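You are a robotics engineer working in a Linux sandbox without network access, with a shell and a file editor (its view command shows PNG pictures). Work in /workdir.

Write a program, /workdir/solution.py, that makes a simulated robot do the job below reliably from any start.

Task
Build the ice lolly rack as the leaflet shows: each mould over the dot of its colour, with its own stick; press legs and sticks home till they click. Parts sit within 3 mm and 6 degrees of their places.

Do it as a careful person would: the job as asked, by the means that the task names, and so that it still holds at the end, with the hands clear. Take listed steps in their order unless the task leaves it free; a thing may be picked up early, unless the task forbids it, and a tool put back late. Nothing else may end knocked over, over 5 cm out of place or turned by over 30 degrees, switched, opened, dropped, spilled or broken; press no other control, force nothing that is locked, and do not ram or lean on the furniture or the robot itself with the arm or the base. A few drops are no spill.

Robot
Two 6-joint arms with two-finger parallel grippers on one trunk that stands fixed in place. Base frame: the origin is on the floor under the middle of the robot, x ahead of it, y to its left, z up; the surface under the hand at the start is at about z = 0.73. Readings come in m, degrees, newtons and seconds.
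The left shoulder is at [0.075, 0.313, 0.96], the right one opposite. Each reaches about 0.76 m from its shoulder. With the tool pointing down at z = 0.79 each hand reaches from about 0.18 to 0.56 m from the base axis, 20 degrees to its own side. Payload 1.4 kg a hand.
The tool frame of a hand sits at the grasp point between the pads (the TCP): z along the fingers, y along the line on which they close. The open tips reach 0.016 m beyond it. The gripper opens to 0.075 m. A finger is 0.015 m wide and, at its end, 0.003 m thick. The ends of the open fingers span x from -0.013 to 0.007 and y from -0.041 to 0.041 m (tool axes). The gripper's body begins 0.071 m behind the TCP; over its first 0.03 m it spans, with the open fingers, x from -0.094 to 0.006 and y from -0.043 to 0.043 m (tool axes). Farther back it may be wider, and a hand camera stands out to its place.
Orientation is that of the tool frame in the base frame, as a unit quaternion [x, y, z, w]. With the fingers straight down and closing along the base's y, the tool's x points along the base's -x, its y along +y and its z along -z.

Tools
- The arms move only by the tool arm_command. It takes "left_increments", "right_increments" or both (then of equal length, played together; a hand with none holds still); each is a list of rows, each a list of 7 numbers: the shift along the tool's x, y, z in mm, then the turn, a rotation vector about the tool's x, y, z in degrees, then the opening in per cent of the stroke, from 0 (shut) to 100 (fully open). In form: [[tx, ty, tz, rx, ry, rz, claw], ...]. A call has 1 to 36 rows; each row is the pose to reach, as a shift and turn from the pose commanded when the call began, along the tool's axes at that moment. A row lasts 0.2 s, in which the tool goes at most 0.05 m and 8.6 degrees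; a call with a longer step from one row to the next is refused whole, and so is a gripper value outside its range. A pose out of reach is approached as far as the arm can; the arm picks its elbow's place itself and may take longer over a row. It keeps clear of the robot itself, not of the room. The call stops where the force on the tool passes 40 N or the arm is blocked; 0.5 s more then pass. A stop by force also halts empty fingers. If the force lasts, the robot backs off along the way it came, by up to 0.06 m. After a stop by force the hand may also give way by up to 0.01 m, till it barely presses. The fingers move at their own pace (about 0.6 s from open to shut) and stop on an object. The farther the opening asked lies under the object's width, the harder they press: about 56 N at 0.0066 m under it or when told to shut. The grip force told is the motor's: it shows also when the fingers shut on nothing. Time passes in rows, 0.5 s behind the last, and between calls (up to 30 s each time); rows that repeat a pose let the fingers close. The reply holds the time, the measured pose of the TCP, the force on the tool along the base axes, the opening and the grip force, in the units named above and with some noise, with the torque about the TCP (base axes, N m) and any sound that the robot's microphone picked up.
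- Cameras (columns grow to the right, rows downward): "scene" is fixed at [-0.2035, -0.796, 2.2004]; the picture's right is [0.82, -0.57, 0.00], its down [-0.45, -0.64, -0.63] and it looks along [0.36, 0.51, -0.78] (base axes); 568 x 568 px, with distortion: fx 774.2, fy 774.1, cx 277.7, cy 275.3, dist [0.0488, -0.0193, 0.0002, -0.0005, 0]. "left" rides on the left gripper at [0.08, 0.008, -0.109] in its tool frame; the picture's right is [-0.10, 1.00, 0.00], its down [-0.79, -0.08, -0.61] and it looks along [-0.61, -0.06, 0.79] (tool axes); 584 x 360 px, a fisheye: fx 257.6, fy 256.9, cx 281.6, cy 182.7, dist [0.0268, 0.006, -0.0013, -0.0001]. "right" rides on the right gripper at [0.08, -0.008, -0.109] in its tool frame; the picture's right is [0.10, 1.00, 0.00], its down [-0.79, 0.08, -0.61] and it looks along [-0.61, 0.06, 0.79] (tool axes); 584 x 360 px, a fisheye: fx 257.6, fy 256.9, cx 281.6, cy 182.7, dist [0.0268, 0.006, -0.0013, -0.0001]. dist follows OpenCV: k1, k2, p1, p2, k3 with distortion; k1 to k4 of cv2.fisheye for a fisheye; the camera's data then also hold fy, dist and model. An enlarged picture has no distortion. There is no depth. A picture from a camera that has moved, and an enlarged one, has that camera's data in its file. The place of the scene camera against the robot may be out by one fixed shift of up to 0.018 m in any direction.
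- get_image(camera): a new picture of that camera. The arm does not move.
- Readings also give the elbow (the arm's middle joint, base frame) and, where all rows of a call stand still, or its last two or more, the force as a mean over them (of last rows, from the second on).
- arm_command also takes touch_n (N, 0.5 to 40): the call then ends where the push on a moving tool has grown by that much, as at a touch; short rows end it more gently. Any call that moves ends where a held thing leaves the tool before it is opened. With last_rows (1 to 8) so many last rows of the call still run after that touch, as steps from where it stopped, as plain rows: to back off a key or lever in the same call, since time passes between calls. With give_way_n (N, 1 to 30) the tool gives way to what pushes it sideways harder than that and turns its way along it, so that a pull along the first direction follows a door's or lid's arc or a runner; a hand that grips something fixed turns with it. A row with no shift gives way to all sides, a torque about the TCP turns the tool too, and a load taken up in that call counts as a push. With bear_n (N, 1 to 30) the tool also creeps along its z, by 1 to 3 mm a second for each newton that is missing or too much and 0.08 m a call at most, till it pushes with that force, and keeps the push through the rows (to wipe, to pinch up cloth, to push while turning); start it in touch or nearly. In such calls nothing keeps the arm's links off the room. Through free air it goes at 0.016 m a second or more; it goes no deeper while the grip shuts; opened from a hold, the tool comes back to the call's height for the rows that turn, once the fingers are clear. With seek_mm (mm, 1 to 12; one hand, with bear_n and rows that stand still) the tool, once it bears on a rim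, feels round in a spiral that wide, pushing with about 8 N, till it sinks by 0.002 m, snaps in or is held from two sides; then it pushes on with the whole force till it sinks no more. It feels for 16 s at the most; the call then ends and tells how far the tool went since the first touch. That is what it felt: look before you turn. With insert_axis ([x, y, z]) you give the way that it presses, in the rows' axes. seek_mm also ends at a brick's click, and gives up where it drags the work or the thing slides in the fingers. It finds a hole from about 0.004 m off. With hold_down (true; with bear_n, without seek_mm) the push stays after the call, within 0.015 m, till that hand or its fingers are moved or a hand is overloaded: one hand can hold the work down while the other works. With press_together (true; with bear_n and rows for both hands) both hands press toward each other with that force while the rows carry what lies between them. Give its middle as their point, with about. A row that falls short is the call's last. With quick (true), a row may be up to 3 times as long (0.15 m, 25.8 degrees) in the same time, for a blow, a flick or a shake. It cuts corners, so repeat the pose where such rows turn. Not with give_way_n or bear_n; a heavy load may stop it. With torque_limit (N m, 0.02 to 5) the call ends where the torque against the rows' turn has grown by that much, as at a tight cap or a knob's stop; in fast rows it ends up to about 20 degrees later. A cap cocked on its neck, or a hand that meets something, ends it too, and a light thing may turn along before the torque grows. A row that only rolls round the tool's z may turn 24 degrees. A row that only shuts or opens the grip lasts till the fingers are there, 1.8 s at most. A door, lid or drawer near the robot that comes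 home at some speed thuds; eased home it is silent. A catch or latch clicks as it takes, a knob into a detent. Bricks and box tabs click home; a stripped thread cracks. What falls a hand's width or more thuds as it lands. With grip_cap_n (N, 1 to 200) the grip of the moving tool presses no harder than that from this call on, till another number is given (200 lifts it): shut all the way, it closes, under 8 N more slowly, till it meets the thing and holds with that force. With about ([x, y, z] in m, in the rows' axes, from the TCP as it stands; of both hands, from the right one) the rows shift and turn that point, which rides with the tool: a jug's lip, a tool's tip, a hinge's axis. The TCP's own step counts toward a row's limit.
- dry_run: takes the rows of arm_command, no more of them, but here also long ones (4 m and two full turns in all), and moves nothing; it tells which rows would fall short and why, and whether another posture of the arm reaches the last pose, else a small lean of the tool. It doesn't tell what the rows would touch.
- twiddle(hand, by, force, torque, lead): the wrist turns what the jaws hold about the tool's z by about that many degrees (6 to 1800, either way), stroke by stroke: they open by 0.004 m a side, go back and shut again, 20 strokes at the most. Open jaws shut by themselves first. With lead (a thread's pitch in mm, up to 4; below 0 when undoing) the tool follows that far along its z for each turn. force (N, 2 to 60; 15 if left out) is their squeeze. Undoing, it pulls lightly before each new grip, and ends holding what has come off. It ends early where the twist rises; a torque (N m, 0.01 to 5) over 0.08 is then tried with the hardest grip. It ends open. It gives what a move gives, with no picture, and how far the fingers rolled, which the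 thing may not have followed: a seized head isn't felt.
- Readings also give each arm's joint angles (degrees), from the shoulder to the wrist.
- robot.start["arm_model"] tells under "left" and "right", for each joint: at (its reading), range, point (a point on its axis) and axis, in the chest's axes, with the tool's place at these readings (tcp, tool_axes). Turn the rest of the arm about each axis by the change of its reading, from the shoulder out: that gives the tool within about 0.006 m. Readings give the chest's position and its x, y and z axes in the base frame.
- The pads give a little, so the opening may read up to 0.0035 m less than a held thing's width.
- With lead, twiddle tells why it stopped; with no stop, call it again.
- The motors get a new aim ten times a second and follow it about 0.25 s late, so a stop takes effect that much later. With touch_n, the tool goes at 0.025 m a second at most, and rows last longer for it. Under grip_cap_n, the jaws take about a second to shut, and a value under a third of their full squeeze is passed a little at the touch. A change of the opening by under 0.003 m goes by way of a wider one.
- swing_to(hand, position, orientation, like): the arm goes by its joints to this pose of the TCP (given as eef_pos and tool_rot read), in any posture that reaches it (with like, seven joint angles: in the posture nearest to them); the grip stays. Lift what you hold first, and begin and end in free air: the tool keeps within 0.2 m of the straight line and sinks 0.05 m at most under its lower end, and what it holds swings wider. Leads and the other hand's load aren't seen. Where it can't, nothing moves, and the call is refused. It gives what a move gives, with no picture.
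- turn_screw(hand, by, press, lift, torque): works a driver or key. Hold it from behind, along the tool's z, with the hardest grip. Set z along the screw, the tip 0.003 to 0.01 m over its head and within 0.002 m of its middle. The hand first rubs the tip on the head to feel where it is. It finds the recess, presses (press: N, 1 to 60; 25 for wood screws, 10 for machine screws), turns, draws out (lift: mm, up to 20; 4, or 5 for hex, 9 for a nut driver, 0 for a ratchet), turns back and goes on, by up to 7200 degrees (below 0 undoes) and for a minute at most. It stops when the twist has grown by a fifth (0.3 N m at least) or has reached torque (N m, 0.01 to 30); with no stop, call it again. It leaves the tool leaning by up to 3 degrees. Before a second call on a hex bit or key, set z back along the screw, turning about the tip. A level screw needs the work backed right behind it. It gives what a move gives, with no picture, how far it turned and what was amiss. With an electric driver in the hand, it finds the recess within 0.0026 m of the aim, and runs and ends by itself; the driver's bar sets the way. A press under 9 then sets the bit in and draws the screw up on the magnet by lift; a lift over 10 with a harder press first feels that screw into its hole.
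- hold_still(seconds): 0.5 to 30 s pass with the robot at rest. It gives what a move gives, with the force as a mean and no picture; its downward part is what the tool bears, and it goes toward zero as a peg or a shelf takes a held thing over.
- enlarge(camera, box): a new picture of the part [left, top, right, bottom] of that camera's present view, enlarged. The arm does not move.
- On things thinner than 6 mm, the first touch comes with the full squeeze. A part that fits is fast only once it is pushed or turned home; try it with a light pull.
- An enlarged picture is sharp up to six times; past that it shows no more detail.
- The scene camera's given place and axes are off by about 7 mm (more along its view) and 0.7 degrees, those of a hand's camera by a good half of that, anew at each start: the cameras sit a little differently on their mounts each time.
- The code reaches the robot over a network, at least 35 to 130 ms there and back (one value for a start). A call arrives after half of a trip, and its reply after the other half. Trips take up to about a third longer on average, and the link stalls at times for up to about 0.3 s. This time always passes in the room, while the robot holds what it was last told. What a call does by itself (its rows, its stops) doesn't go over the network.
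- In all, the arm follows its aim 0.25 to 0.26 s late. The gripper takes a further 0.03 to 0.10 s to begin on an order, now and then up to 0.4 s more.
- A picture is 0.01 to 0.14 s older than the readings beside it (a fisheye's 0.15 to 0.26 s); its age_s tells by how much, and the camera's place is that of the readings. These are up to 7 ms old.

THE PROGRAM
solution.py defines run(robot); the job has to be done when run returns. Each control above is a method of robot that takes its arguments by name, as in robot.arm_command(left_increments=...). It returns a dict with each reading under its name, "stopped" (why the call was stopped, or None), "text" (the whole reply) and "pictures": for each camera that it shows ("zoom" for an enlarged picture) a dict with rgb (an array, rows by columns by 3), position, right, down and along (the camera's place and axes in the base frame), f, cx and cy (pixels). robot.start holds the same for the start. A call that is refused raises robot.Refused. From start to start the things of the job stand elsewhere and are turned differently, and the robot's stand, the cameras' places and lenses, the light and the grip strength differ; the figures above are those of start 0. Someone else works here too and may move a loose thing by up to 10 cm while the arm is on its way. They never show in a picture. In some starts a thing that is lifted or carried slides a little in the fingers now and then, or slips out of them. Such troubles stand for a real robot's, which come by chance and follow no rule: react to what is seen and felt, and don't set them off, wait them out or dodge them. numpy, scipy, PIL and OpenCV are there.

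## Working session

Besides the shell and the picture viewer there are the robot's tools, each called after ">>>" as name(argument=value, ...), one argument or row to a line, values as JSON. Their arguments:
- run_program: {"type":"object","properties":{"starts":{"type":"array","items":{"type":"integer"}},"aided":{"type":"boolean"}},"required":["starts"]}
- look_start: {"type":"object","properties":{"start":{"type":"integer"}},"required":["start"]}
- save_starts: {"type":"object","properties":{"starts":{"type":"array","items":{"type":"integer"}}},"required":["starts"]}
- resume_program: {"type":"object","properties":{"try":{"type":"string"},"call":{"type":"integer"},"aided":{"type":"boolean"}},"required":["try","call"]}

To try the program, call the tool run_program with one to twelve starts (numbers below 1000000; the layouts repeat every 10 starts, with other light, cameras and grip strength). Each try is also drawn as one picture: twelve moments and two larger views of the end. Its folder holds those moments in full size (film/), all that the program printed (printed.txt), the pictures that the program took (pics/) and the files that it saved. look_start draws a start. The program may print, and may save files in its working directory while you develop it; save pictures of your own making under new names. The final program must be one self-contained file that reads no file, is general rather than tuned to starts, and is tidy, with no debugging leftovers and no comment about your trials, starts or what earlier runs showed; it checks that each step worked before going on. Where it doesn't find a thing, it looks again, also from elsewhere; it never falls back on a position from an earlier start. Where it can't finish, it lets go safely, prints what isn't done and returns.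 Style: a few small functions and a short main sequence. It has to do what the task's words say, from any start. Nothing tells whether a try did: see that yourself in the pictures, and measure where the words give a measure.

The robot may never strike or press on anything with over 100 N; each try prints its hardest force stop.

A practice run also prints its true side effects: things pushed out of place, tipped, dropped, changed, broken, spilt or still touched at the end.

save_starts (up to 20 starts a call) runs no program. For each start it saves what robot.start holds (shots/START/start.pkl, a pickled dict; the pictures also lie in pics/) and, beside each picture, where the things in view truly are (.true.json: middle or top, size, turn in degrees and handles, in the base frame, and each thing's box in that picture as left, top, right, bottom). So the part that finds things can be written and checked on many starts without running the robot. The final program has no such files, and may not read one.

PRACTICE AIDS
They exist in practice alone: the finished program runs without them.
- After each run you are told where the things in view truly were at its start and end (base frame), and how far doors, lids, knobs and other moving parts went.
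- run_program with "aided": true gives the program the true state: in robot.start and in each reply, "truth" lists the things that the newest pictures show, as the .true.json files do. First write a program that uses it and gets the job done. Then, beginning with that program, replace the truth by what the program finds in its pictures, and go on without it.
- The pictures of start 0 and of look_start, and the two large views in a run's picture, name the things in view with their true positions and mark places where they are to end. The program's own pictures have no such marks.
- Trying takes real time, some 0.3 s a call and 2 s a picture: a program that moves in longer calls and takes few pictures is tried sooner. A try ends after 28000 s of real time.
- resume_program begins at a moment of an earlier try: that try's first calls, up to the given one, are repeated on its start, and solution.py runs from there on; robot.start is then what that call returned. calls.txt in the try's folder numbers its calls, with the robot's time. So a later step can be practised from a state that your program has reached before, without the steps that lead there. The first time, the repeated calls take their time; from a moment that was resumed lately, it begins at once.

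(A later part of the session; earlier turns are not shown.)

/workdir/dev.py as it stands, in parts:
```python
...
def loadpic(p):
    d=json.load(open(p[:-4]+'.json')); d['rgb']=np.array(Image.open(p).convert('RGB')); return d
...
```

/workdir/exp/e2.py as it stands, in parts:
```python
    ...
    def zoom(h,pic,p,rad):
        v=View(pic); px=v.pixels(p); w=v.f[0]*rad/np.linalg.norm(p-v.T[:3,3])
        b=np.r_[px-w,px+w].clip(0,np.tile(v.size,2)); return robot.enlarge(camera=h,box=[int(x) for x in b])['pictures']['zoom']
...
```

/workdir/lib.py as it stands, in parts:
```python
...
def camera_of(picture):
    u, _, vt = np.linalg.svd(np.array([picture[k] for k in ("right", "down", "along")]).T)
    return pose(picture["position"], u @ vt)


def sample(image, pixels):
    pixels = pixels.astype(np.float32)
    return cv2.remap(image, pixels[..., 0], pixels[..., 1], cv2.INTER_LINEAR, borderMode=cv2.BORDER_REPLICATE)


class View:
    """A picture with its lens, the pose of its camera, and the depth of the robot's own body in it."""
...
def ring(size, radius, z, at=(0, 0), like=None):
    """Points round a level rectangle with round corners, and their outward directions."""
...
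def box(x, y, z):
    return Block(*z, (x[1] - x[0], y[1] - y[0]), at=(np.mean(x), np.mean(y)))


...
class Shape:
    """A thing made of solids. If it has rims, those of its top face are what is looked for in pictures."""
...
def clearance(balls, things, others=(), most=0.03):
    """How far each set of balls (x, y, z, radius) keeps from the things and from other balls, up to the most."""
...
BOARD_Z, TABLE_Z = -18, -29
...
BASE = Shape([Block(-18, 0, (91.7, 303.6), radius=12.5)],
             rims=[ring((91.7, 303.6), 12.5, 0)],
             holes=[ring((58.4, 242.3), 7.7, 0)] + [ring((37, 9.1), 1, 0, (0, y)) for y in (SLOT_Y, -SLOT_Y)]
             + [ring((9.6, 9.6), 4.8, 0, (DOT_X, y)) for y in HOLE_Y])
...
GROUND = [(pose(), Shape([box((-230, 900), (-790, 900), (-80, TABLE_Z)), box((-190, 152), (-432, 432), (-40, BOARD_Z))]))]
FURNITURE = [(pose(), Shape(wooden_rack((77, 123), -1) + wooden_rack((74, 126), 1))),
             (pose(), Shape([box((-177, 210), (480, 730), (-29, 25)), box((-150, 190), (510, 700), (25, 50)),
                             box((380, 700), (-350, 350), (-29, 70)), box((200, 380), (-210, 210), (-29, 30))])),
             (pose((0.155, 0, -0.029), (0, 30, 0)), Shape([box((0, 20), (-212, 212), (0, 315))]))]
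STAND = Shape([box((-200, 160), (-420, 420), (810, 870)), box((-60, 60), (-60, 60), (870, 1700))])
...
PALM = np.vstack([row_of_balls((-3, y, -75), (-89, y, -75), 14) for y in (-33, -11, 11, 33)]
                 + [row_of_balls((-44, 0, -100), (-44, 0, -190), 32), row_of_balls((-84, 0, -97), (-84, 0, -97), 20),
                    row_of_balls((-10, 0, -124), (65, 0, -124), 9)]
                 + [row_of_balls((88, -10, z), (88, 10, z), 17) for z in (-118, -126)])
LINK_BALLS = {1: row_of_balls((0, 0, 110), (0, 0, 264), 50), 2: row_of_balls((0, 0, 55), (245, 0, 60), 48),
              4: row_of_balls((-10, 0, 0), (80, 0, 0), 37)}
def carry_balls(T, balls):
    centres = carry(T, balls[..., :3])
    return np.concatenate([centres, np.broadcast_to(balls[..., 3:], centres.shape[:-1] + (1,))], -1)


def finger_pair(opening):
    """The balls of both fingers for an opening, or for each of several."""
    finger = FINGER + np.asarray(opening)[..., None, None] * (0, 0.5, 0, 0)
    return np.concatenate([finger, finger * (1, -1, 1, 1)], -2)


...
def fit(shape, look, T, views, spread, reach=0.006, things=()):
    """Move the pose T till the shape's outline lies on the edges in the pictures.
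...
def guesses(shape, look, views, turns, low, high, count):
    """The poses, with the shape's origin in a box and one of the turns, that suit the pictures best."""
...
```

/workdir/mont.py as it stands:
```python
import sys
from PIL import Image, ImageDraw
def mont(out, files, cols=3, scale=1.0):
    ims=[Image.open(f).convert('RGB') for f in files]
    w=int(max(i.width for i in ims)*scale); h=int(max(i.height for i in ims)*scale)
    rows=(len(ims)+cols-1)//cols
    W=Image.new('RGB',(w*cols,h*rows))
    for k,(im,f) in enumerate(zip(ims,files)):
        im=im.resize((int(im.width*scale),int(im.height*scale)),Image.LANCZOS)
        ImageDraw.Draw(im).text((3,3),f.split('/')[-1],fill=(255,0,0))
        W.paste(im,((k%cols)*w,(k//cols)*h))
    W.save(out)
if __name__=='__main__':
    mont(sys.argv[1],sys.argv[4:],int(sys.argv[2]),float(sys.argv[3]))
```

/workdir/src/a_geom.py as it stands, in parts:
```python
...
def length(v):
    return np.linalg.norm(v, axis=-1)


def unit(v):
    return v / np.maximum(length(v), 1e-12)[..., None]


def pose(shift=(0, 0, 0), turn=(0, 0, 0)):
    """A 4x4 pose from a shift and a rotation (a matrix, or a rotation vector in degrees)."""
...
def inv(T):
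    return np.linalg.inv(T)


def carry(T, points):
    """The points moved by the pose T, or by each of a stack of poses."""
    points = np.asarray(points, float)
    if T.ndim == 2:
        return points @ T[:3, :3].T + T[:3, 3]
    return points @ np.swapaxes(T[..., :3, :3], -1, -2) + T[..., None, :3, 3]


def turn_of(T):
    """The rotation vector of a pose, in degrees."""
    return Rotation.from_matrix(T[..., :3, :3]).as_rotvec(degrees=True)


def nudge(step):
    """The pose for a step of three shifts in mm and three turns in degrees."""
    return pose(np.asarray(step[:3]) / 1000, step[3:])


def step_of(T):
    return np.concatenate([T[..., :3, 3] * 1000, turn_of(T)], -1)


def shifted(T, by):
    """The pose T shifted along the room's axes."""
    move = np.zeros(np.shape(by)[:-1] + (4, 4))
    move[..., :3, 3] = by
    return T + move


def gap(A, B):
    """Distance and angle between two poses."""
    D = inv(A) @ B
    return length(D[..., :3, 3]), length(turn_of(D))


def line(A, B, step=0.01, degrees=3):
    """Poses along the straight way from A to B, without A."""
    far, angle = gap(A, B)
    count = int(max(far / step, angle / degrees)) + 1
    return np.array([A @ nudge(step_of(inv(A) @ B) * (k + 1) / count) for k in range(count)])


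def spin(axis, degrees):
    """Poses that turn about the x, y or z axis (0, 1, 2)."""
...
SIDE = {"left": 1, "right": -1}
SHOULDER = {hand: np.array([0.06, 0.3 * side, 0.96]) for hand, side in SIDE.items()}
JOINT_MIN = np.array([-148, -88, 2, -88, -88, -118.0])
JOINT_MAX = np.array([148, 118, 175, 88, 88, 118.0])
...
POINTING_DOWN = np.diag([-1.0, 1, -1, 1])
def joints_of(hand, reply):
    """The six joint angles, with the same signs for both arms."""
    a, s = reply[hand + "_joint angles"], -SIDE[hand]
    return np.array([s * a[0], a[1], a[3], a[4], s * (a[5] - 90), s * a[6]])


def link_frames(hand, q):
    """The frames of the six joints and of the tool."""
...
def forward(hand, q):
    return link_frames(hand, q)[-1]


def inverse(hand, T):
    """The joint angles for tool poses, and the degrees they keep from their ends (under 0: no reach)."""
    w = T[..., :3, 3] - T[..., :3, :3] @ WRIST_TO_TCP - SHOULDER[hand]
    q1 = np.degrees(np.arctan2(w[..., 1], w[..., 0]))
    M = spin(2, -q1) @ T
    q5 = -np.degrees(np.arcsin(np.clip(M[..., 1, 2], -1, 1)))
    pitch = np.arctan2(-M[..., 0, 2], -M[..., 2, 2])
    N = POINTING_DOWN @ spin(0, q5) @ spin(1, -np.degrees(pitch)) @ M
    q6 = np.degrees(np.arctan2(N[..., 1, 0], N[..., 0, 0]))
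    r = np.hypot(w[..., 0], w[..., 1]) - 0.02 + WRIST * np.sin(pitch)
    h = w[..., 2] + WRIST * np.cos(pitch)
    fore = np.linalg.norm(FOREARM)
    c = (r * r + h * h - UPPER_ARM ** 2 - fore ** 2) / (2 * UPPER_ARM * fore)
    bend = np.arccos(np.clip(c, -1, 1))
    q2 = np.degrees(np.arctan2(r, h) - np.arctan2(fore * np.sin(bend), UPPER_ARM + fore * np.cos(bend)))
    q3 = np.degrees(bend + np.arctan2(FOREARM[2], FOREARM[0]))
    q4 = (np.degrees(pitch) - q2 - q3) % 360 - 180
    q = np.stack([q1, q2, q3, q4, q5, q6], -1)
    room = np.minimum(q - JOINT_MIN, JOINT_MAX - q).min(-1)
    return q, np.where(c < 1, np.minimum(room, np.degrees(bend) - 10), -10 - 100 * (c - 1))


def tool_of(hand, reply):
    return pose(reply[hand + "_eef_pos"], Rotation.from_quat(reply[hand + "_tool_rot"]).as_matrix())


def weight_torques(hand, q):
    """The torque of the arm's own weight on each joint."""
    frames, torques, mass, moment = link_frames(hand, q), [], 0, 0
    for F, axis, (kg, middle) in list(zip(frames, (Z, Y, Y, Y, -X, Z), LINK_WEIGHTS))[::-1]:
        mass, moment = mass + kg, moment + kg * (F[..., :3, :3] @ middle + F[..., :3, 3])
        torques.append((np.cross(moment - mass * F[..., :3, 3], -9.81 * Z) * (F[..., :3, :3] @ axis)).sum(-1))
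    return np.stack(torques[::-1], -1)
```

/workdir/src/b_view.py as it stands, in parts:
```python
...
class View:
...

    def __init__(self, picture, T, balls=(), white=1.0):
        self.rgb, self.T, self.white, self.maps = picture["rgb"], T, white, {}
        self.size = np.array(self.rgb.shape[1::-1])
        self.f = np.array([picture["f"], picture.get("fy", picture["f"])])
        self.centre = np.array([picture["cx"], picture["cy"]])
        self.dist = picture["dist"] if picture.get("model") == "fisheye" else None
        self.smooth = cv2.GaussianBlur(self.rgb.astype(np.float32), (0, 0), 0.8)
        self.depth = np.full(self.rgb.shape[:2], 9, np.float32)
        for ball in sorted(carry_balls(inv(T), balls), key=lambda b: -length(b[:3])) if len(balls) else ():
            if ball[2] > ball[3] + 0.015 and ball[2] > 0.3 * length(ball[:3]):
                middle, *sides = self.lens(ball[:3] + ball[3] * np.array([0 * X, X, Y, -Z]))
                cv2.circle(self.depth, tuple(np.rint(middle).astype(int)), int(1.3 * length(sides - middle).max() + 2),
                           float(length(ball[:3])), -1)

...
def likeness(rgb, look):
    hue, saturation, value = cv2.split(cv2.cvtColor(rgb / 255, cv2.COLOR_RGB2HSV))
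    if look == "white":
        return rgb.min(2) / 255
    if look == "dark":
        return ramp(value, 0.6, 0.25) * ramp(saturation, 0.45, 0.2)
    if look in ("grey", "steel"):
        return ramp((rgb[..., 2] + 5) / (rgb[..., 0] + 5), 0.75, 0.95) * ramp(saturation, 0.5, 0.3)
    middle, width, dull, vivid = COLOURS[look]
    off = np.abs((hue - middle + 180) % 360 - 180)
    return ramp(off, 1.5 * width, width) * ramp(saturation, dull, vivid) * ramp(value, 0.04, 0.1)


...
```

View /workdir/v/a.png

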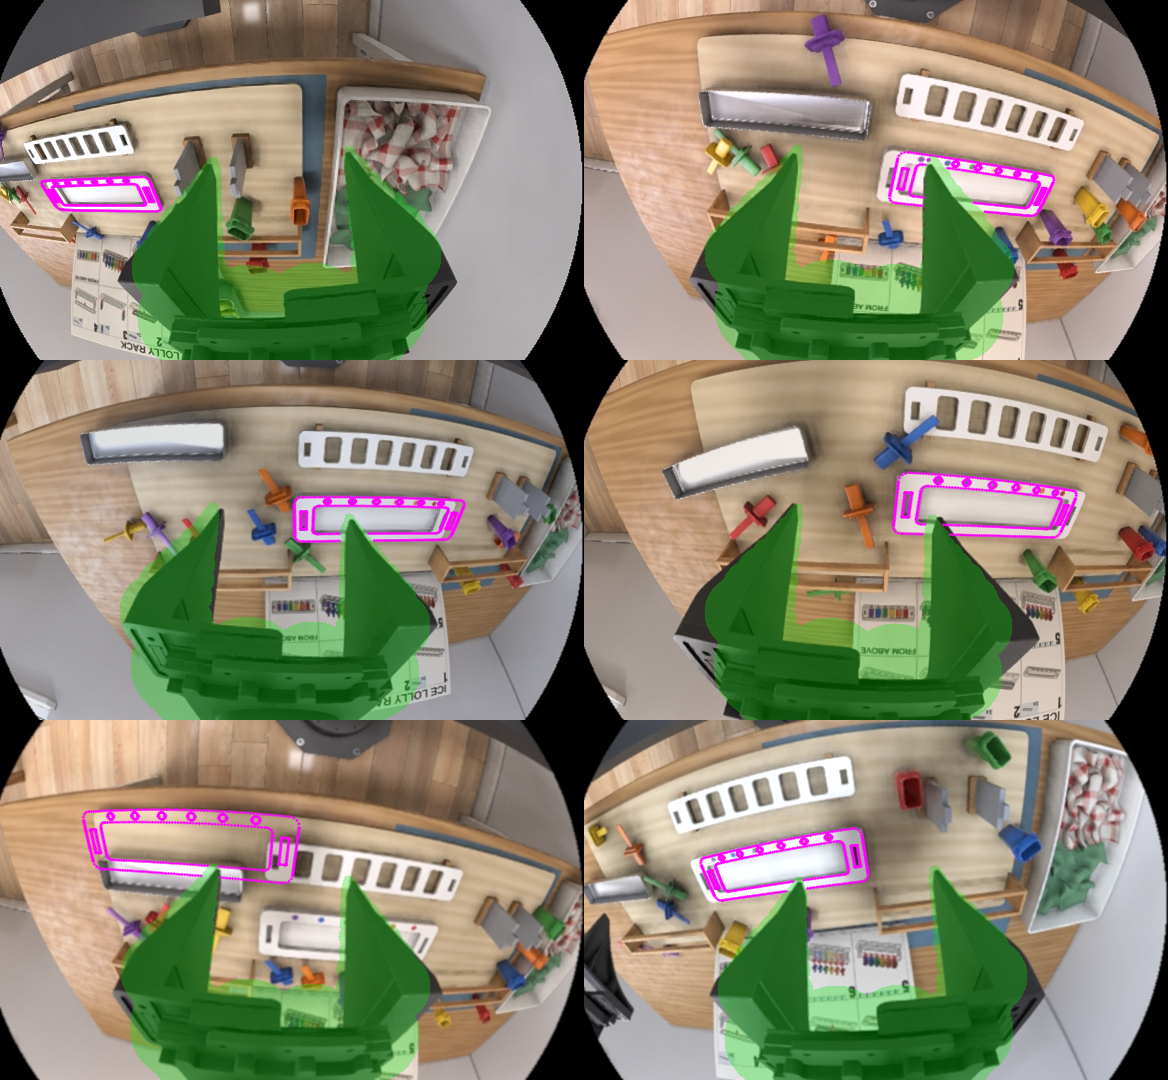

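```bash
cd /workdir; cat >> src/e_fit.py <<'E'


def best_fit(shape, look, starts, views, spread, things=(), reaches=(0.008,), enough=0.9):
    """The best of the fits from several first guesses."""
    best = (None, 0.0, None)
    for T in starts:
        for reach in reaches:
            best = max(best, fit(shape, look, T, views, spread, reach, things), key=lambda found: found[1])
            if best[1] > enough:
                return best
    return best
E
cat > src/f_arm.py <<'E'


# ---------------------------------------------------------------- one arm, placed in the room by its own camera

class Trouble(Exception):
    """A step that did not work."""


STROKE = 0.075
# An arm's errors: six joint offsets, six joints' give under weight, the shoulder's pose and the camera's pose.
USUAL_ERRORS = np.r_[[0] * 6, 0, 0.04, 0.03, 0.5, 0.8, 0.5, [0] * 12]
ERROR_SPREAD = np.r_[[2.5] * 6, 0.01, 0.03, 0.03, 0.3, 0.3, 0.5, [30] * 3, 1.2, 1.2, 5, [4] * 3, [0.5] * 3]


class Arm:
    def __init__(self, room, hand):
        self.room, self.hand = room, hand
        self.errors, self.sightings, self.white = USUAL_ERRORS, [], np.full(3, 230, np.float32)
        self.opening, self.load = STROKE, None
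        start = room.robot.start
        self.mount = inv(tool_of(hand, start)) @ camera_of(start["pictures"][hand])
        self.fisheye = View(start["pictures"][hand], pose())

    # ---- where the arm is

    @property
    def read(self):
        """The joint angles as the motors tell them."""
        reply = self.room.reply
        return (joints_of(self.hand, reply) + inverse(self.hand, tool_of(self.hand, reply))[0]) / 2

    def slack(self, q, errors):
        return errors[:6] + errors[6:12] * weight_torques(self.hand, q)

    def footing(self, errors):
        """The robot's frame in the room, as this arm's shoulder has it."""
        shoulder = pose(SHOULDER[self.hand])
        return self.room.robot_pose @ shoulder @ nudge(errors[12:18]) @ inv(shoulder)

    def camera_at(self, read, errors):
        return self.footing(errors) @ forward(self.hand, read + self.slack(read, errors)) @ self.mount @ nudge(errors[18:])

    @property
    def q(self):
        return self.read + self.slack(self.read, self.errors)

    @property
    def tool(self):
        return self.tool_at(self.q)

    @property
    def width(self):
        return self.room.reply[self.hand + "_opening"]

    def tool_at(self, q):
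        return self.footing(self.errors) @ forward(self.hand, q)

    def solve(self, T):
        """The joint angles for tool poses in the room, and how many degrees they have to spare."""
        return inverse(self.hand, inv(self.footing(self.errors)) @ T, self.errors[:6])

    def calibrate(self):
        """Fit the arm's errors to all the camera poses from which it has seen the base."""
        read, seen, weight = (np.array(column) for column in zip(*self.sightings))

        def misses(x):
            off = step_of(self.camera_at(read, USUAL_ERRORS + x * ERROR_SPREAD) @ inv(seen))
            return np.r_[(weight @ off[..., None]).ravel(), x]

        x = least_squares(misses, (self.errors - USUAL_ERRORS) / ERROR_SPREAD, loss="soft_l1", f_scale=3).x
        self.errors = USUAL_ERRORS + x * ERROR_SPREAD

    def balls(self, q=None, opening=None):
        """The arm's body as balls, for one posture or several."""
        q = self.q if q is None else q
        frames = self.footing(self.errors) @ np.array(link_frames(self.hand, q))
        fingers = finger_pair(self.width if opening is None else opening)
        return np.concatenate([carry_balls(frames[-1], fingers), carry_balls(frames[-1], PALM)]
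                              + [carry_balls(frames[k], balls) for k, balls in LINK_BALLS.items()], -2)

    @property
    def other(self):
        return next(arm for arm in self.room.arms if arm is not self)

    def room_for(self, q, most=0.03):
        """How far the arm and what it holds keep from everything else in these postures."""
        balls = self.balls(q, max(self.opening, self.width))
        if self.load:
            balls = np.concatenate([balls, carry_balls(self.tool_at(q) @ self.load.in_hand, self.load.balls)], -2)
        return clearance(balls, self.room.things(self.load), self.other.balls(), most)

    # ---- moves

    def command(self, rows, **options):
        claw = 100 * min(max(self.opening / STROKE, 0), 1)
        rows = [[round(float(value), 3) for value in (*row, claw)] for row in rows]
        return self.room.call("arm_command", **{self.hand + "_increments": rows}, **options)

    def follow(self, postures, rest=2, **options):
        """Go through postures that lie a row apart. Returns why the move was stopped, if it was."""
        aims = forward(self.hand, postures - self.slack(postures - self.slack(postures, self.errors), self.errors))
        begin = forward(self.hand, self.read)
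        while len(aims):
            rows = step_of(inv(begin) @ aims[:18])
            begin, aims = aims[len(rows) - 1], aims[len(rows):]
            stopped = self.command(list(rows) + [rows[-1]] * (0 if len(aims) else rest), **options)["stopped"]
            if stopped:
                return stopped

    def glide(self, T, step=0.01, **options):
        """Move the tool straight to a pose."""
        return self.follow(self.solve(line(self.tool, T, step))[0], **options)

    def settle(self, T, within=0.0006, tries=4):
        """Correct the tool's pose till it has got there."""
        for _ in range(tries):
            far, angle = gap(self.tool, T)
            if far < within and angle < within * 700:
                break
            self.glide(T)

    def set_opening(self, opening, **options):
        self.opening = min(opening, STROKE)
        return self.command([np.zeros(6)] * 3, **options)

    def sweep(self, a, b):
        """Postures, a row apart, along the straight way of the joints."""
        way = np.linspace(a, b, int(np.abs(b - a).max()) + 2)
        far, angle = gap(*(forward(self.hand, part) for part in (way[:-1], way[1:])))
        rows = np.r_[0, np.cumsum(np.maximum(far / 0.028, angle / 7) + 1e-9)]
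        share = np.interp(np.linspace(0, rows[-1], int(rows[-1]) + 2), rows, np.linspace(0, 1, len(way)))
        return a + share[1:, None] * (b - a)

    def route(self, goal, margin):
        """Postures that lead to the goal without touching anything, by two turning points at the most."""
        start = self.q
        ends = np.array([start, goal])
        end_room, end_place = self.room_for(ends, margin), self.tool_at(ends)[:, :3, 3]

        def clear(a, b):
            way = np.linspace(a, b, 2 * len(self.sweep(a, b)) + 1)
            away = cdist(self.tool_at(way)[:, :3, 3], end_place)
            return (self.room_for(way, margin) >= np.minimum((end_room - 0.003 + 0.15 * away).min(1), margin)).all()

        if clear(start, goal):
            return [goal]
        random = self.room.random
        points = np.linspace(start, goal, 600) + random.normal(size=(600, 6)) * random.uniform(5, 45, (600, 1))
        points = points[self.solve(self.tool_at(points))[1] > 5]
        points = points[(self.room_for(points, margin) >= margin) & (points > JOINT_MIN + 8).all(1)
                        & (points < JOINT_MAX - 8).all(1) & (points[:, 2] > 30)]
        firsts, lasts = [], []
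        for point in points[np.argsort(cdist(points, ends).sum(1))][:120]:
            first, last = clear(start, point), clear(point, goal)
            if first and last:
                return [point, goal]
            firsts, lasts = firsts + [point] * first, lasts + [point] * last
        for first, last in sorted(((a, b) for a in firsts for b in lasts), key=lambda ab: length(ab[0] - ab[1]))[:80]:
            if clear(first, last):
                return [first, last, goal]
        raise Trouble(f"the {self.hand} arm finds no free way")

    def travel(self, goal, margin=0.02):
        """Go through free air to a posture."""
        corners = [self.q] + self.route(goal, margin)
        stopped = self.follow(np.vstack([self.sweep(a, b) for a, b in zip(corners, corners[1:])]))
        if stopped:
            raise Trouble(f"the {self.hand} arm was stopped on its way: {stopped}")

    def park(self):
        goal = np.array([55 * SIDE[self.hand], -20, 100, 80, 0, 0.0])
        if np.abs(self.q - goal).max() > 10:
            self.travel(goal)

    # ---- looking

    def look(self, points=None):
        """A picture by the hand's camera: all of it, or enlarged round some points."""
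        if points is None:
            picture = self.room.call("get_image", camera=self.hand)["pictures"][self.hand]
        else:
            self.fisheye.T = self.camera_at(self.read, self.errors)
            pixels, size = self.fisheye.pixels(points), self.fisheye.size
            low, high = pixels.min(0).clip(0, size - 60), pixels.max(0)
            frame = [int(value) for value in (*low, *high.clip(low + 60, size))]
            picture = self.room.call("enlarge", camera=self.hand, box=frame)["pictures"]["zoom"]
        return self.view_of(picture)

    def view_of(self, picture):
        return View(picture, self.camera_at(self.read, self.errors), np.vstack([self.balls(), self.other.balls()]), self.white)

    def lookouts(self, middle, distances, margin=0.025, steepness=0.45):
        """Free postures with the camera aimed at a point past the fingers, and the camera's places."""
        turns = shifted(ANY_TURNS, middle)
        turns = turns[turns[:, 2, :3] @ CLEAR_SIGHT < -steepness]
        sight = turns[:, :3, :3] @ CLEAR_SIGHT
        eyes = middle - sight * self.room.random.uniform(*distances, (len(turns), 1))
        q, spare = self.solve(shifted(turns, eyes - middle - turns[:, :3, :3] @ self.mount[:3, 3]))
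        keep = np.flatnonzero(spare > 6)[:500]
        keep = keep[self.room_for(q[keep], margin) >= margin] if len(keep) else keep
        return q[keep], eyes[keep]


ANY_TURNS = np.array([pose(turn=R) for R in Rotation.random(9000, 1).as_matrix()])
CLEAR_SIGHT = unit(np.array([-0.28, 0, 1]))
E
python3 - <<'E'
s=open('/workdir/src/a_geom.py').read()
s=s.replace("def inverse(hand, T):","def inverse(hand, T, offsets=np.zeros(6)):")
s=s.replace('''    room = np.minimum(q - JOINT_MIN, JOINT_MAX - q).min(-1)
    return q, np.where(c < 1, np.minimum(room, np.degrees(bend) - 10), -10 - 100 * (c - 1))''','''    spare = np.minimum(q - offsets - JOINT_MIN, JOINT_MAX - q + offsets).min(-1)
    return q, np.where(c < 1, np.minimum(spare, np.degrees(bend) - offsets[2] - 8), -10 - 100 * (c - 1))''')
open('/workdir/src/a_geom.py','w').write(s)
E
cat > src/g_room.py <<'E'


# ---------------------------------------------------------------- the workplace

class Room:
    """The robot, its arms and the parts, all in the frame of the rack's base."""

    def __init__(self, robot):
        self.robot, self.reply, self.random = robot, robot.start, np.random.default_rng(0)
        self.robot_pose, self.fixed, self.parts, self.sounds = pose(), [], [], []
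        self.arms = [Arm(self, hand) for hand in SIDE]

    def call(self, name, **arguments):
        try:
            self.reply = getattr(self.robot, name)(**arguments)
        except self.robot.Refused as refusal:
            raise Trouble(f"{name} was refused: {refusal}") from refusal
        return self.reply

    def things(self, *but):
        """Everything that stands in the room, as (pose, shape)."""
        return self.fixed + [(part.pose, part.shape) for part in self.parts if part.pose is not None and part not in but]


def base_in(view, low, high, degrees):
    """The pose of the base in a picture, how much of its outline shows there, and how sure the pose is."""
    starts = guesses(BASE, "white", [view], spin(2, np.arange(-degrees, degrees + 1, 3)), low, high, 8)
    return best_fit(BASE, "white", starts, [view], [25, 25, 25, 6, 6, 6], reaches=(0.008, 0.016))


def find_base(room):
    """Put the room's frame on the base, looking from several places if need be."""
    room.fixed = [(pose(), STAND), (pose(), Shape([box((0, 1000), (-1000, 1000), (600, 860))]))]
    for x, y in ((0.33, 0.0), (0.3, 0.15), (0.25, -0.1)):
        for arm in room.arms:
            arm.other.park()
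            arm.travel(arm.solve(pose((x, y * SIDE[arm.hand], 1.02)) @ spin(1, -8) @ POINTING_DOWN)[0])
            T, score, _ = base_in(arm.look(), (0.25, -0.3, 0.759), (0.65, 0.3, 0.759), 45)
            if score > 0.8:
                room.robot_pose = inv(pose((*T[:2, 3], 0.759), (0, 0, turn_of(T)[2])))
                room.fixed = GROUND + FURNITURE + [(pose(), BASE), (room.robot_pose, STAND)]
                return
    raise Trouble("the rack's base is not to be seen")


def sight_base(arm, doubt):
    """Look at the base from where the hand is, and add that to the arm's calibration."""
    view = arm.look(BASE.corners + doubt * np.sign(BASE.corners))
    T, score, information = best_fit(BASE, "white", [pose()], [view], [25, 25, 25, 6, 6, 6], reaches=(0.008, 0.016))
    if score < 0.9:
        T, score, information = base_in(view, (-0.06, -0.06, 0), (0.06, 0.06, 0), 12)
    if score > 0.8:
        spread = inv(information + 1e-4 * np.eye(6)) + np.diag([0.3, 0.3, 0.3, 0.06, 0.06, 0.06]) ** 2
        arm.sightings.append((arm.read, inv(T) @ view.T, np.linalg.cholesky(inv(spread)).T))
        arm.calibrate()
        arm.white = np.median(sample(view.smooth, view.pixels(carry(T, ring((75, 255), 8, 0)[0]))[None])[0], 0)
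    return view, score


def calibrate_arm(arm, count=11):
    """Look at the base from postures that differ as much as can be."""
    arm.other.park()
    tried = []
    while len(arm.sightings) < count:
        known = len(arm.sightings) > 2
        q, _ = arm.lookouts(np.zeros(3), (0.24, 0.36), 0.06 if known else 0.09, 0.6 if known else 0.9)
        if not len(q) or len(tried) > 2 * count:
            raise Trouble(f"the {arm.hand} camera does not get enough good pictures of the base")
        tried.append(q[cdist(q, tried).min(1).argmax() if known else length(q - arm.q).argmin() if not tried
                       else np.abs(cdist(q, tried).min(1) - 50).argmin()])
        arm.travel(tried[-1], 0.06)
        sight_base(arm, 0.015 if known else 0.04)


SURVEY_SPOTS = {"left": [(0.17, 0), (-0.07, 0.06), (-0.07, 0.25), (-0.05, 0.42), (0.17, 0.42), (0.15, 0.24)],
                "right": [(0.15, -0.1), (-0.07, -0.12), (-0.07, -0.33), (-0.03, -0.52), (0.18, -0.52), (0.15, -0.32)]}


def survey(arm):
    """Pictures from above of the arm's half of the table."""
    arm.other.park()
    views = []
    for spot in SURVEY_SPOTS[arm.hand]:
        middle = np.array([*spot, BOARD_Z])
        q, eyes = arm.lookouts(middle, (0.3, 0.36), 0.04)
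        if len(q):
            arm.travel(q[np.argmin(length(q - arm.q) / 600 + length(unit(eyes - middle) - Z))], 0.04)
            views.append(arm.look())
    return views
E
cat > exp/devlog.py <<'E'


import pickle, time, traceback
np.set_printoptions(precision=2,suppress=True,linewidth=170)
class Logged:
    def __init__(self, robot):
        self._r=robot; self.start=robot.start; self.Refused=robot.Refused; self.log=[]; self.t0=time.time(); self.cost={}
    def __getattr__(self,name):
        def f(**k):
            t=time.time(); r=getattr(self._r,name)(**k); self.log.append((name,k,r)); c=self.cost.setdefault(name,[0,0]); c[0]+=1; c[1]+=round(time.time()-t,1); return r
        return f
E
cat > exp/e3.py <<'E'
def run(robot):
    robot=Logged(robot); room=Room(robot); data={'views':[],'fingers':[]}
    try:
        find_base(room)
        room.fixed.append((pose(),Shape([box((-200,350),(-700,600),(-29,85))])))
        for arm in room.arms:
            calibrate_arm(arm)
            read,seen,weight=(np.array(c) for c in zip(*arm.sightings))
            off=step_of(arm.camera_at(read,arm.errors)@inv(seen))
            print(arm.hand,arm.errors,'rms',off.std(0),'white',arm.white)
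            room.fixed[-1]=(pose(),Shape([box((-200,350),(-700,600),(-29,65))]))
            V=survey(arm); data['views']+=[(arm.hand,v) for v in V]
            v=arm.look(carry(arm.tool,[[0,.05,.03],[0,-.05,.03],[0,.05,-.03],[0,-.05,-.03]])); data['fingers'].append((arm.hand,v,arm.tool,arm.width))
    except Exception: traceback.print_exc()
    for _,v in data['views']+[f[:2] for f in data['fingers']]: v.maps={}
    data['views']=[(h,v.__dict__) for h,v in data['views']]; data['fingers']=[(h,v.__dict__,T,w) for h,v,T,w in data['fingers']]
    data['arms']=[{k:v for k,v in a.__dict__.items() if k not in('room','fisheye')} for a in room.arms]; data['robot_pose']=room.robot_pose
    data['truth']={(t['name'],tuple(t['centre'])):t for _,_,r in robot.log for t in r.get('truth',[])}
    data['start']=robot.start
    pickle.dump(data,open('data.pkl','wb')); print(robot.cost,time.time()-robot.t0,room.reply['t'])
E
cat > build.sh <<'E'
#!/bin/bash
# usage: build.sh files...  -> solution.py
cd /workdir; cat src/[a-y]_*.py > lib.py; cat lib.py "$@" > solution.py; python3 -m py_compile solution.py
E
./build.sh exp/devlog.py exp/e3.py
```

```text
(no output)
```

>>> run_program(
  starts=[10],
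  aided=true,
)

```text
start 10: the program crashed; ended at 7 s after 3 calls; force stops 0; side effects: none; picture: runs/006_start10/film.png
truly, at the start (base frame, m): drip pan middle [0.37, -0.21, 0.752], turned -90.0 degrees; rack plate middle [0.33, 0.09, 0.756], turned -90.0 degrees; lolly mould middle [0.63, 0.425, 0.77], turned 12.0 degrees; lolly mould middle [0.45, 0.513, 0.781], turned 88.0 degrees; lolly mould middle [0.443, 0.341, 0.781], turned -97.0 degrees; lolly mould middle [0.49, 0.411, 0.781], turned -44.0 degrees; lolly mould middle [0.563, 0.191, 0.781], turned 98.0 degrees; lolly mould middle [0.502, 0.282, 0.781], turned 176.0 degrees; rack leg middle [0.375, 0.425, 0.791], turned -90.0 degrees; rack leg middle [0.375, 0.345, 0.791], turned -90.0 degrees; lolly stick middle [0.471, -0.215, 0.758], turned 30.0 degrees; lolly stick middle [0.652, -0.138, 0.745], turned 97.0 degrees; lolly stick middle [0.458, -0.323, 0.753], turned 142.0 degrees; lolly stick middle [0.441, -0.285, 0.754], turned 48.0 degrees; lolly stick middle [0.577, -0.026, 0.758], turned -159.0 degrees; lolly stick middle [0.284, -0.15, 0.76], turned 26.0 degrees
truly, at the end (base frame, m): drip pan middle [0.37, -0.21, 0.752], turned -90.0 degrees; rack plate middle [0.33, 0.09, 0.756], turned -90.0 degrees; lolly mould middle [0.63, 0.425, 0.77], turned 12.0 degrees; lolly mould middle [0.45, 0.513, 0.781], turned 88.0 degrees; lolly mould middle [0.443, 0.341, 0.781], turned -97.0 degrees; lolly mould middle [0.49, 0.411, 0.781], turned -44.0 degrees; lolly mould middle [0.563, 0.191, 0.781], turned 98.0 degrees; lolly mould middle [0.502, 0.282, 0.781], turned 176.0 degrees; rack leg middle [0.375, 0.425, 0.791], turned -90.0 degrees; rack leg middle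 [0.375, 0.345, 0.791], turned -90.0 degrees; lolly stick middle [0.471, -0.215, 0.758], turned 30.0 degrees; lolly stick middle [0.652, -0.138, 0.745], turned 97.0 degrees; lolly stick middle [0.458, -0.323, 0.753], turned 142.0 degrees; lolly stick middle [0.441, -0.285, 0.754], turned 48.0 degrees; lolly stick middle [0.577, -0.026, 0.758], turned -159.0 degrees; lolly stick middle [0.284, -0.15, 0.76], turned 26.0 degrees
Traceback (most recent call last):
  File "solution.py", line 872, in run
    find_base(room)
    ~~~~~~~~~^^^^^^
  File "solution.py", line 806, in find_base
    T, score, _ = base_in(arm.look(), (0.25, -0.3, 0.759), (0.65, 0.3, 0.759), 45)
                          ~~~~~~~~^^
  File "solution.py", line 750, in look
    return self.view_of(picture)
           ~~~~~~~~~~~~^^^^^^^^^
  File "solution.py", line 753, in view_of
    return View(picture, self.camera_at(self.read, self.errors), np.vstack([self.balls(), self.other.balls()]), self.white)
                                        ^^^^^^^^^
  File "solution.py", line 593, in read
    return (joints_of(self.hand, reply) + inverse(self.hand, tool_of(self.hand, reply))[0]) / 2
            ~~~~~~~~~^^^^^^^^^^^^^^^^^^
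  File "solution.py", line 101, in joints_of
    a, s = reply[hand + "_joint angles"], -SIDE[hand]
           ~~~~~^^^^^^^^^^^^^^^^^^^^^^^^
KeyError: 'left_joint angles'
Traceback (most recent call last):
  File "solution.py", line 888, in run
    pickle.dump(data,open('data.pkl','wb')); print(robot.cost,time.time()-robot.t0,room.reply['t'])
                                                                                   ~~~~~~~~~~^^^^^
KeyError: 't'
```

```bash
cd /workdir; python3 - <<'E'
s=open('/workdir/src/g_room.py').read()
s=s.replace("self.reply = getattr(self.robot, name)(**arguments)","self.reply = {**self.reply, **getattr(self.robot, name)(**arguments)}")
open('/workdir/src/g_room.py','w').write(s)
E
./build.sh exp/devlog.py exp/e3.py; wc -l src/*
```

```text
  153 src/a_geom.py
   75 src/b_view.py
  145 src/c_shape.py
   73 src/d_model.py
  117 src/e_fit.py
  205 src/f_arm.py
   89 src/g_room.py
  857 total
```

>>> run_program(
  starts=[10],
  aided=true,
)

```text
start 10: the program ran to its end; ended at 52 s after 22 calls; force stops 0; side effects: none; picture: runs/007_start10/film.png
truly, at the start (base frame, m): drip pan middle [0.37, -0.21, 0.752], turned -90.0 degrees; rack plate middle [0.33, 0.09, 0.756], turned -90.0 degrees; lolly mould middle [0.63, 0.425, 0.77], turned 12.0 degrees; lolly mould middle [0.45, 0.513, 0.781], turned 88.0 degrees; lolly mould middle [0.443, 0.341, 0.781], turned -97.0 degrees; lolly mould middle [0.49, 0.411, 0.781], turned -44.0 degrees; lolly mould middle [0.563, 0.191, 0.781], turned 98.0 degrees; lolly mould middle [0.502, 0.282, 0.781], turned 176.0 degrees; rack leg middle [0.375, 0.425, 0.791], turned -90.0 degrees; rack leg middle [0.375, 0.345, 0.791], turned -90.0 degrees; lolly stick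 middle [0.471, -0.215, 0.758], turned 30.0 degrees; lolly stick middle [0.652, -0.138, 0.745], turned 97.0 degrees; lolly stick middle [0.458, -0.323, 0.753], turned 142.0 degrees; lolly stick middle [0.441, -0.285, 0.754], turned 48.0 degrees; lolly stick middle [0.577, -0.026, 0.758], turned -159.0 degrees; lolly stick middle [0.284, -0.15, 0.76], turned 26.0 degrees
truly, at the end (base frame, m): drip pan middle [0.37, -0.21, 0.752], turned -90.0 degrees; rack plate middle [0.33, 0.09, 0.756], turned -90.0 degrees; lolly mould middle [0.63, 0.425, 0.77], turned 12.0 degrees; lolly mould middle [0.45, 0.513, 0.781], turned 88.0 degrees; lolly mould middle [0.443, 0.341, 0.781], turned -97.0 degrees; lolly mould middle [0.49, 0.411, 0.781], turned -44.0 degrees; lolly mould middle [0.563, 0.191, 0.781], turned 98.0 degrees; lolly mould middle [0.502, 0.282, 0.781], turned 176.0 degrees; rack leg middle [0.375, 0.425, 0.791], turned -90.0 degrees; rack leg middle [0.375, 0.345, 0.791], turned -90.0 degrees; lolly stick middle [0.471, -0.215, 0.758], turned 30.0 degrees; lolly stick middle [0.652, -0.138, 0.745], turned 97.0 degrees; lolly stick middle [0.458, -0.323, 0.753], turned 142.0 degrees; lolly stick middle [0.441, -0.285, 0.754], turned 48.0 degrees; lolly stick middle [0.577, -0.026, 0.758], turned -159.0 degrees; lolly stick middle [0.284, -0.15, 0.76], turned 26.0 degrees
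Traceback (most recent call last):
  File "solution.py", line 872, in run
    find_base(room)
    ~~~~~~~~~^^^^^^
  File "solution.py", line 811, in find_base
    raise Trouble("the rack's base is not to be seen")
<run_path>.Trouble: the rack's base is not to be seen
{'arm_command': [16, 30.7], 'get_image': [6, 9.799999999999999]} 41.36320471763611 51.8
```

```bash
cd /workdir; ls runs/007_start10/pics; cat runs/007_start10/calls.txt | cut -c1-150 | head -8; python3 mont.py v/a.png 3 0.7 runs/007_start10/pics/0*[1-9]_*.png runs/007_start10/pics/0[1-9]0_*.png 2>&1 | tail -1; python3 - <<'E'
from dev import *
for p in sorted(glob.glob('runs/007_start10/pics/0*.png'))[3:]:
    d=loadpic(p); v=View(d,camera_of(d)); T,s,_=base_in(v,(0.25, -0.3, 0.759), (0.65, 0.3, 0.759), 45); print(p,s,step_of(T))
E
```

```text
000_left.json
000_left.png
000_right.json
000_right.png
000_scene.json
000_scene.png
004_left.json
004_left.png
011_right.json
011_right.png
015_left.json
015_left.png
019_right.json
019_right.png
024_left.json
024_left.png
029_right.json
029_right.png
1 4.2 s arm_command
2 6.6 s arm_command
3 6.6 s get_image
4 10.9 s arm_command
5 12.3 s arm_command
6 16.1 s arm_command
7 17.6 s arm_command
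8 17.7 s get_image
FileNotFoundError: [Errno 2] No such file or directory: 'runs/007_start10/pics/0[1-9]0_*.png'
runs/007_start10/pics/004_left.png 0.9489795918367347 [472.71  93.38 760.36   1.58  -1.75  -2.81]
runs/007_start10/pics/011_right.png 0.9723032069970845 [469.15 105.53 777.73   1.39  -2.37  -1.37]
runs/007_start10/pics/015_left.png 0.9504373177842566 [465.91  96.27 753.72   2.23  -1.27  -2.63]
runs/007_start10/pics/019_right.png 0.9358600583090378 [470.12 101.21 780.71   1.15  -2.6   -1.28]
runs/007_start10/pics/024_left.png 0.9533527696793003 [465.17  98.6  754.27   2.52  -1.22  -2.65]
runs/007_start10/pics/029_right.png 0.9664723032069971 [471.22 102.41 781.8    1.3   -2.48  -1.33]
```

View /workdir/v/a.png

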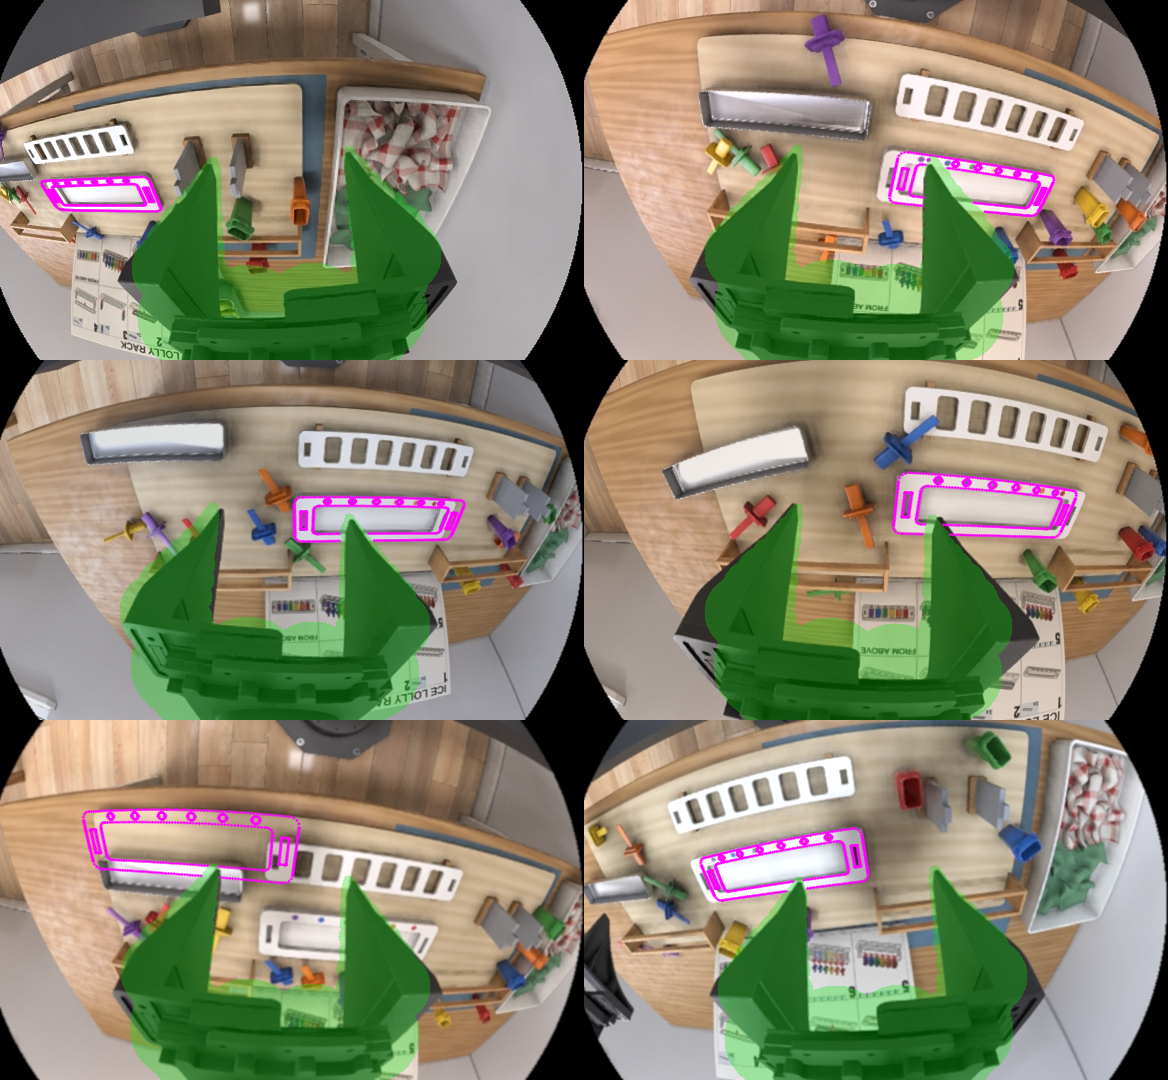

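```bash
cd /workdir; python3 - <<'E'
s=open('/workdir/src/b_view.py').read()
s=s.replace("white=1.0","white=230").replace("cv2.cvtColor(rgb / 255,","cv2.cvtColor(rgb,").replace("rgb.min(2) / 255","rgb.min(2).clip(0, 1)").replace("+ 5) / (rgb[..., 0] + 5)","+ 0.02) / (rgb[..., 0] + 0.02)")
open('/workdir/src/b_view.py','w').write(s)
E
./build.sh exp/devlog.py exp/e3.py
```

```text
(no output)
```

>>> run_program(
  starts=[10,11],
  aided=true,
)

```text
start 10: the program ran to its end; ended at 93 s after 55 calls; force stops 0; side effects: none; picture: runs/008_start10/film.png
truly, at the start (base frame, m): drip pan middle [0.37, -0.21, 0.752], turned -90.0 degrees; rack plate middle [0.33, 0.09, 0.756], turned -90.0 degrees; lolly mould middle [0.63, 0.425, 0.77], turned 12.0 degrees; lolly mould middle [0.45, 0.513, 0.781], turned 88.0 degrees; lolly mould middle [0.443, 0.341, 0.781], turned -97.0 degrees; lolly mould middle [0.49, 0.411, 0.781], turned -44.0 degrees; lolly mould middle [0.563, 0.191, 0.781], turned 98.0 degrees; lolly mould middle [0.502, 0.282, 0.781], turned 176.0 degrees; rack leg middle [0.375, 0.425, 0.791], turned -90.0 degrees; rack leg middle [0.375, 0.345, 0.791], turned -90.0 degrees; lolly stick middle [0.471, -0.215, 0.758], turned 30.0 degrees; lolly stick middle [0.652, -0.138, 0.745], turned 97.0 degrees; lolly stick middle [0.458, -0.323, 0.753], turned 142.0 degrees; lolly stick middle [0.441, -0.285, 0.754], turned 48.0 degrees; lolly stick middle [0.577, -0.026, 0.758], turned -159.0 degrees; lolly stick middle [0.284, -0.15, 0.76], turned 26.0 degrees
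truly, at the end (base frame, m): drip pan middle [0.37, -0.21, 0.752], turned -90.0 degrees; rack plate middle [0.33, 0.09, 0.756], turned -90.0 degrees; lolly mould middle [0.63, 0.425, 0.77], turned 12.0 degrees; lolly mould middle [0.45, 0.513, 0.781], turned 88.0 degrees; lolly mould middle [0.443, 0.341, 0.781], turned -97.0 degrees; lolly mould middle [0.49, 0.411, 0.781], turned -44.0 degrees; lolly mould middle [0.563, 0.191, 0.781], turned 98.0 degrees; lolly mould middle [0.502, 0.282, 0.781], turned 176.0 degrees; rack leg middle [0.375, 0.425, 0.791], turned -90.0 degrees; rack leg middle [0.375, 0.345, 0.791], turned -90.0 degrees; lolly stick middle [0.471, -0.215, 0.758], turned 30.0 degrees; lolly stick middle [0.652, -0.138, 0.745], turned 97.0 degrees; lolly stick middle [0.458, -0.323, 0.753], turned 142.0 degrees; lolly stick middle [0.441, -0.285, 0.754], turned 48.0 degrees; lolly stick middle [0.577, -0.026, 0.758], turned -159.0 degrees; lolly stick middle [0.284, -0.15, 0.76], turned 26.0 degrees
Traceback (most recent call last):
  File "solution.py", line 875, in run
    calibrate_arm(arm)
    ~~~~~~~~~~~~~^^^^^
  File "solution.py", line 836, in calibrate_arm
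    raise Trouble(f"the {arm.hand} camera does not get enough good pictures of the base")
<run_path>.Trouble: the left camera does not get enough good pictures of the base
{'arm_command': [31, 54.699999999999996], 'get_image': [1, 1.8], 'enlarge': [23, 35.49999999999999]} 93.53877305984497 92.7

start 11: the program ran to its end; ended at 51 s after 50 calls; force stops 0; side effects: none; picture: runs/008_start11/film.png
truly, at the start (base frame, m): drip pan middle [0.404, -0.433, 0.752], turned -110.0 degrees; rack plate middle [0.38, -0.06, 0.756], turned -90.0 degrees; lolly mould middle [0.337, 0.254, 0.781], turned -26.0 degrees; lolly mould middle [0.521, 0.132, 0.781], turned -67.0 degrees; lolly mould middle [0.701, 0.274, 0.77], turned -3.0 degrees; lolly mould middle [0.392, 0.361, 0.781], turned -41.0 degrees; lolly mould middle [0.714, 0.323, 0.743], turned -33.0 degrees; lolly mould middle [0.537, 0.35, 0.781], turned 156.0 degrees; rack leg middle [0.425, 0.275, 0.791], turned -90.0 degrees; rack leg middle [0.425, 0.195, 0.791], turned -90.0 degrees; lolly stick middle [0.615, -0.033, 0.758], turned 176.0 degrees; lolly stick middle [0.683, -0.466, 0.742], turned -172.0 degrees; lolly stick middle [0.603, -0.118, 0.758], turned -98.0 degrees; lolly stick middle [0.473, -0.253, 0.758], turned -164.0 degrees; lolly stick middle [0.678, -0.656, 0.747], turned 146.0 degrees; lolly stick middle [0.568, -0.255, 0.758], turned 158.0 degrees
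truly, at the end (base frame, m): drip pan middle [0.404, -0.433, 0.752], turned -110.0 degrees; rack plate middle [0.38, -0.06, 0.756], turned -90.0 degrees; lolly mould middle [0.337, 0.254, 0.781], turned -26.0 degrees; lolly mould middle [0.521, 0.132, 0.781], turned -67.0 degrees; lolly mould middle [0.701, 0.274, 0.77], turned -3.0 degrees; lolly mould middle [0.392, 0.361, 0.781], turned -41.0 degrees; lolly mould middle [0.714, 0.323, 0.743], turned -33.0 degrees; lolly mould middle [0.537, 0.35, 0.781], turned 156.0 degrees; rack leg middle [0.425, 0.275, 0.791], turned -90.0 degrees; rack leg middle [0.425, 0.195, 0.791], turned -90.0 degrees; lolly stick middle [0.615, -0.033, 0.758], turned 176.0 degrees; lolly stick middle [0.683, -0.466, 0.742], turned -172.0 degrees; lolly stick middle [0.603, -0.118, 0.758], turned -98.0 degrees; lolly stick middle [0.473, -0.253, 0.758], turned -164.0 degrees; lolly stick middle [0.678, -0.656, 0.747], turned 146.0 degrees; lolly stick middle [0.568, -0.255, 0.758], turned 158.0 degrees
Traceback (most recent call last):
  File "solution.py", line 875, in run
    calibrate_arm(arm)
    ~~~~~~~~~~~~~^^^^^
  File "solution.py", line 836, in calibrate_arm
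    raise Trouble(f"the {arm.hand} camera does not get enough good pictures of the base")
<run_path>.Trouble: the left camera does not get enough good pictures of the base
{'arm_command': [26, 29.700000000000003], 'get_image': [1, 1.4], 'enlarge': [23, 36.5]} 68.95802927017212 51.3
```

```bash
cd /workdir; python3 mont.py v/a.png 4 0.5 $(ls runs/008_start10/pics/*zoom.png | head -8) $(ls runs/008_start11/pics/*zoom.png | head -4); python3 - <<'E'
from dev import *
d=pickle.load(open('runs/008_start10/data.pkl','rb')); a=d['arms'][0]; print(len(a['sightings']),a['errors'],a['white'],step_of(d['robot_pose']))
for p in sorted(glob.glob('runs/008_start10/pics/0*zoom.png'))[:8]:
    z=loadpic(p); v=View(z,d['robot_pose']@camera_of(z)); T,s,_=base_in(v,(-.06,-.06,0),(.06,.06,0),12); print(p,v.f,z.get('model'),s,step_of(T))
E
```

```text
0 [0.   0.   0.   0.   0.   0.   0.   0.04 0.03 0.5  0.8  0.5  0.   0.   0.   0.   0.   0.   0.   0.   0.   0.   0.   0.  ] [230. 230. 230.] [-465.48 -118.33 -759.      0.      0.      2.79]
runs/008_start10/pics/006_zoom.png [386.8 386.8] None 1.0 [-7.51  4.59 -8.12  2.41 -1.02  0.26]
runs/008_start10/pics/008_zoom.png [585.9 585.9] None 0.9764705882352941 [-14.1    5.4  -11.25   2.61  -0.78   0.39]
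runs/008_start10/pics/011_zoom.png [575.5 575.5] None 0.9949748743718593 [-13.37   2.72 -13.31   3.05  -0.66   1.13]
runs/008_start10/pics/013_zoom.png [549.4 549.4] None 0.49032258064516127 [-19.1    1.24  -5.73  -3.42  -0.77   0.37]
runs/008_start10/pics/015_zoom.png [435.5 435.5] None 0.9868804664723032 [-17.39   0.27 -18.19   2.75  -0.67   0.22]
runs/008_start10/pics/018_zoom.png [423.9 423.9] None 0.9985422740524781 [-4.43 -2.44 -6.24  2.19 -1.08  0.11]
runs/008_start10/pics/020_zoom.png [594.4 594.4] None 0.9945652173913043 [-4.51 -7.33 -2.36  2.02 -0.99 -0.1 ]
runs/008_start10/pics/022_zoom.png [575.5 575.5] None 0.9767827529021559 [-3.53 -8.39 -0.79  2.27 -1.25  0.49]
```

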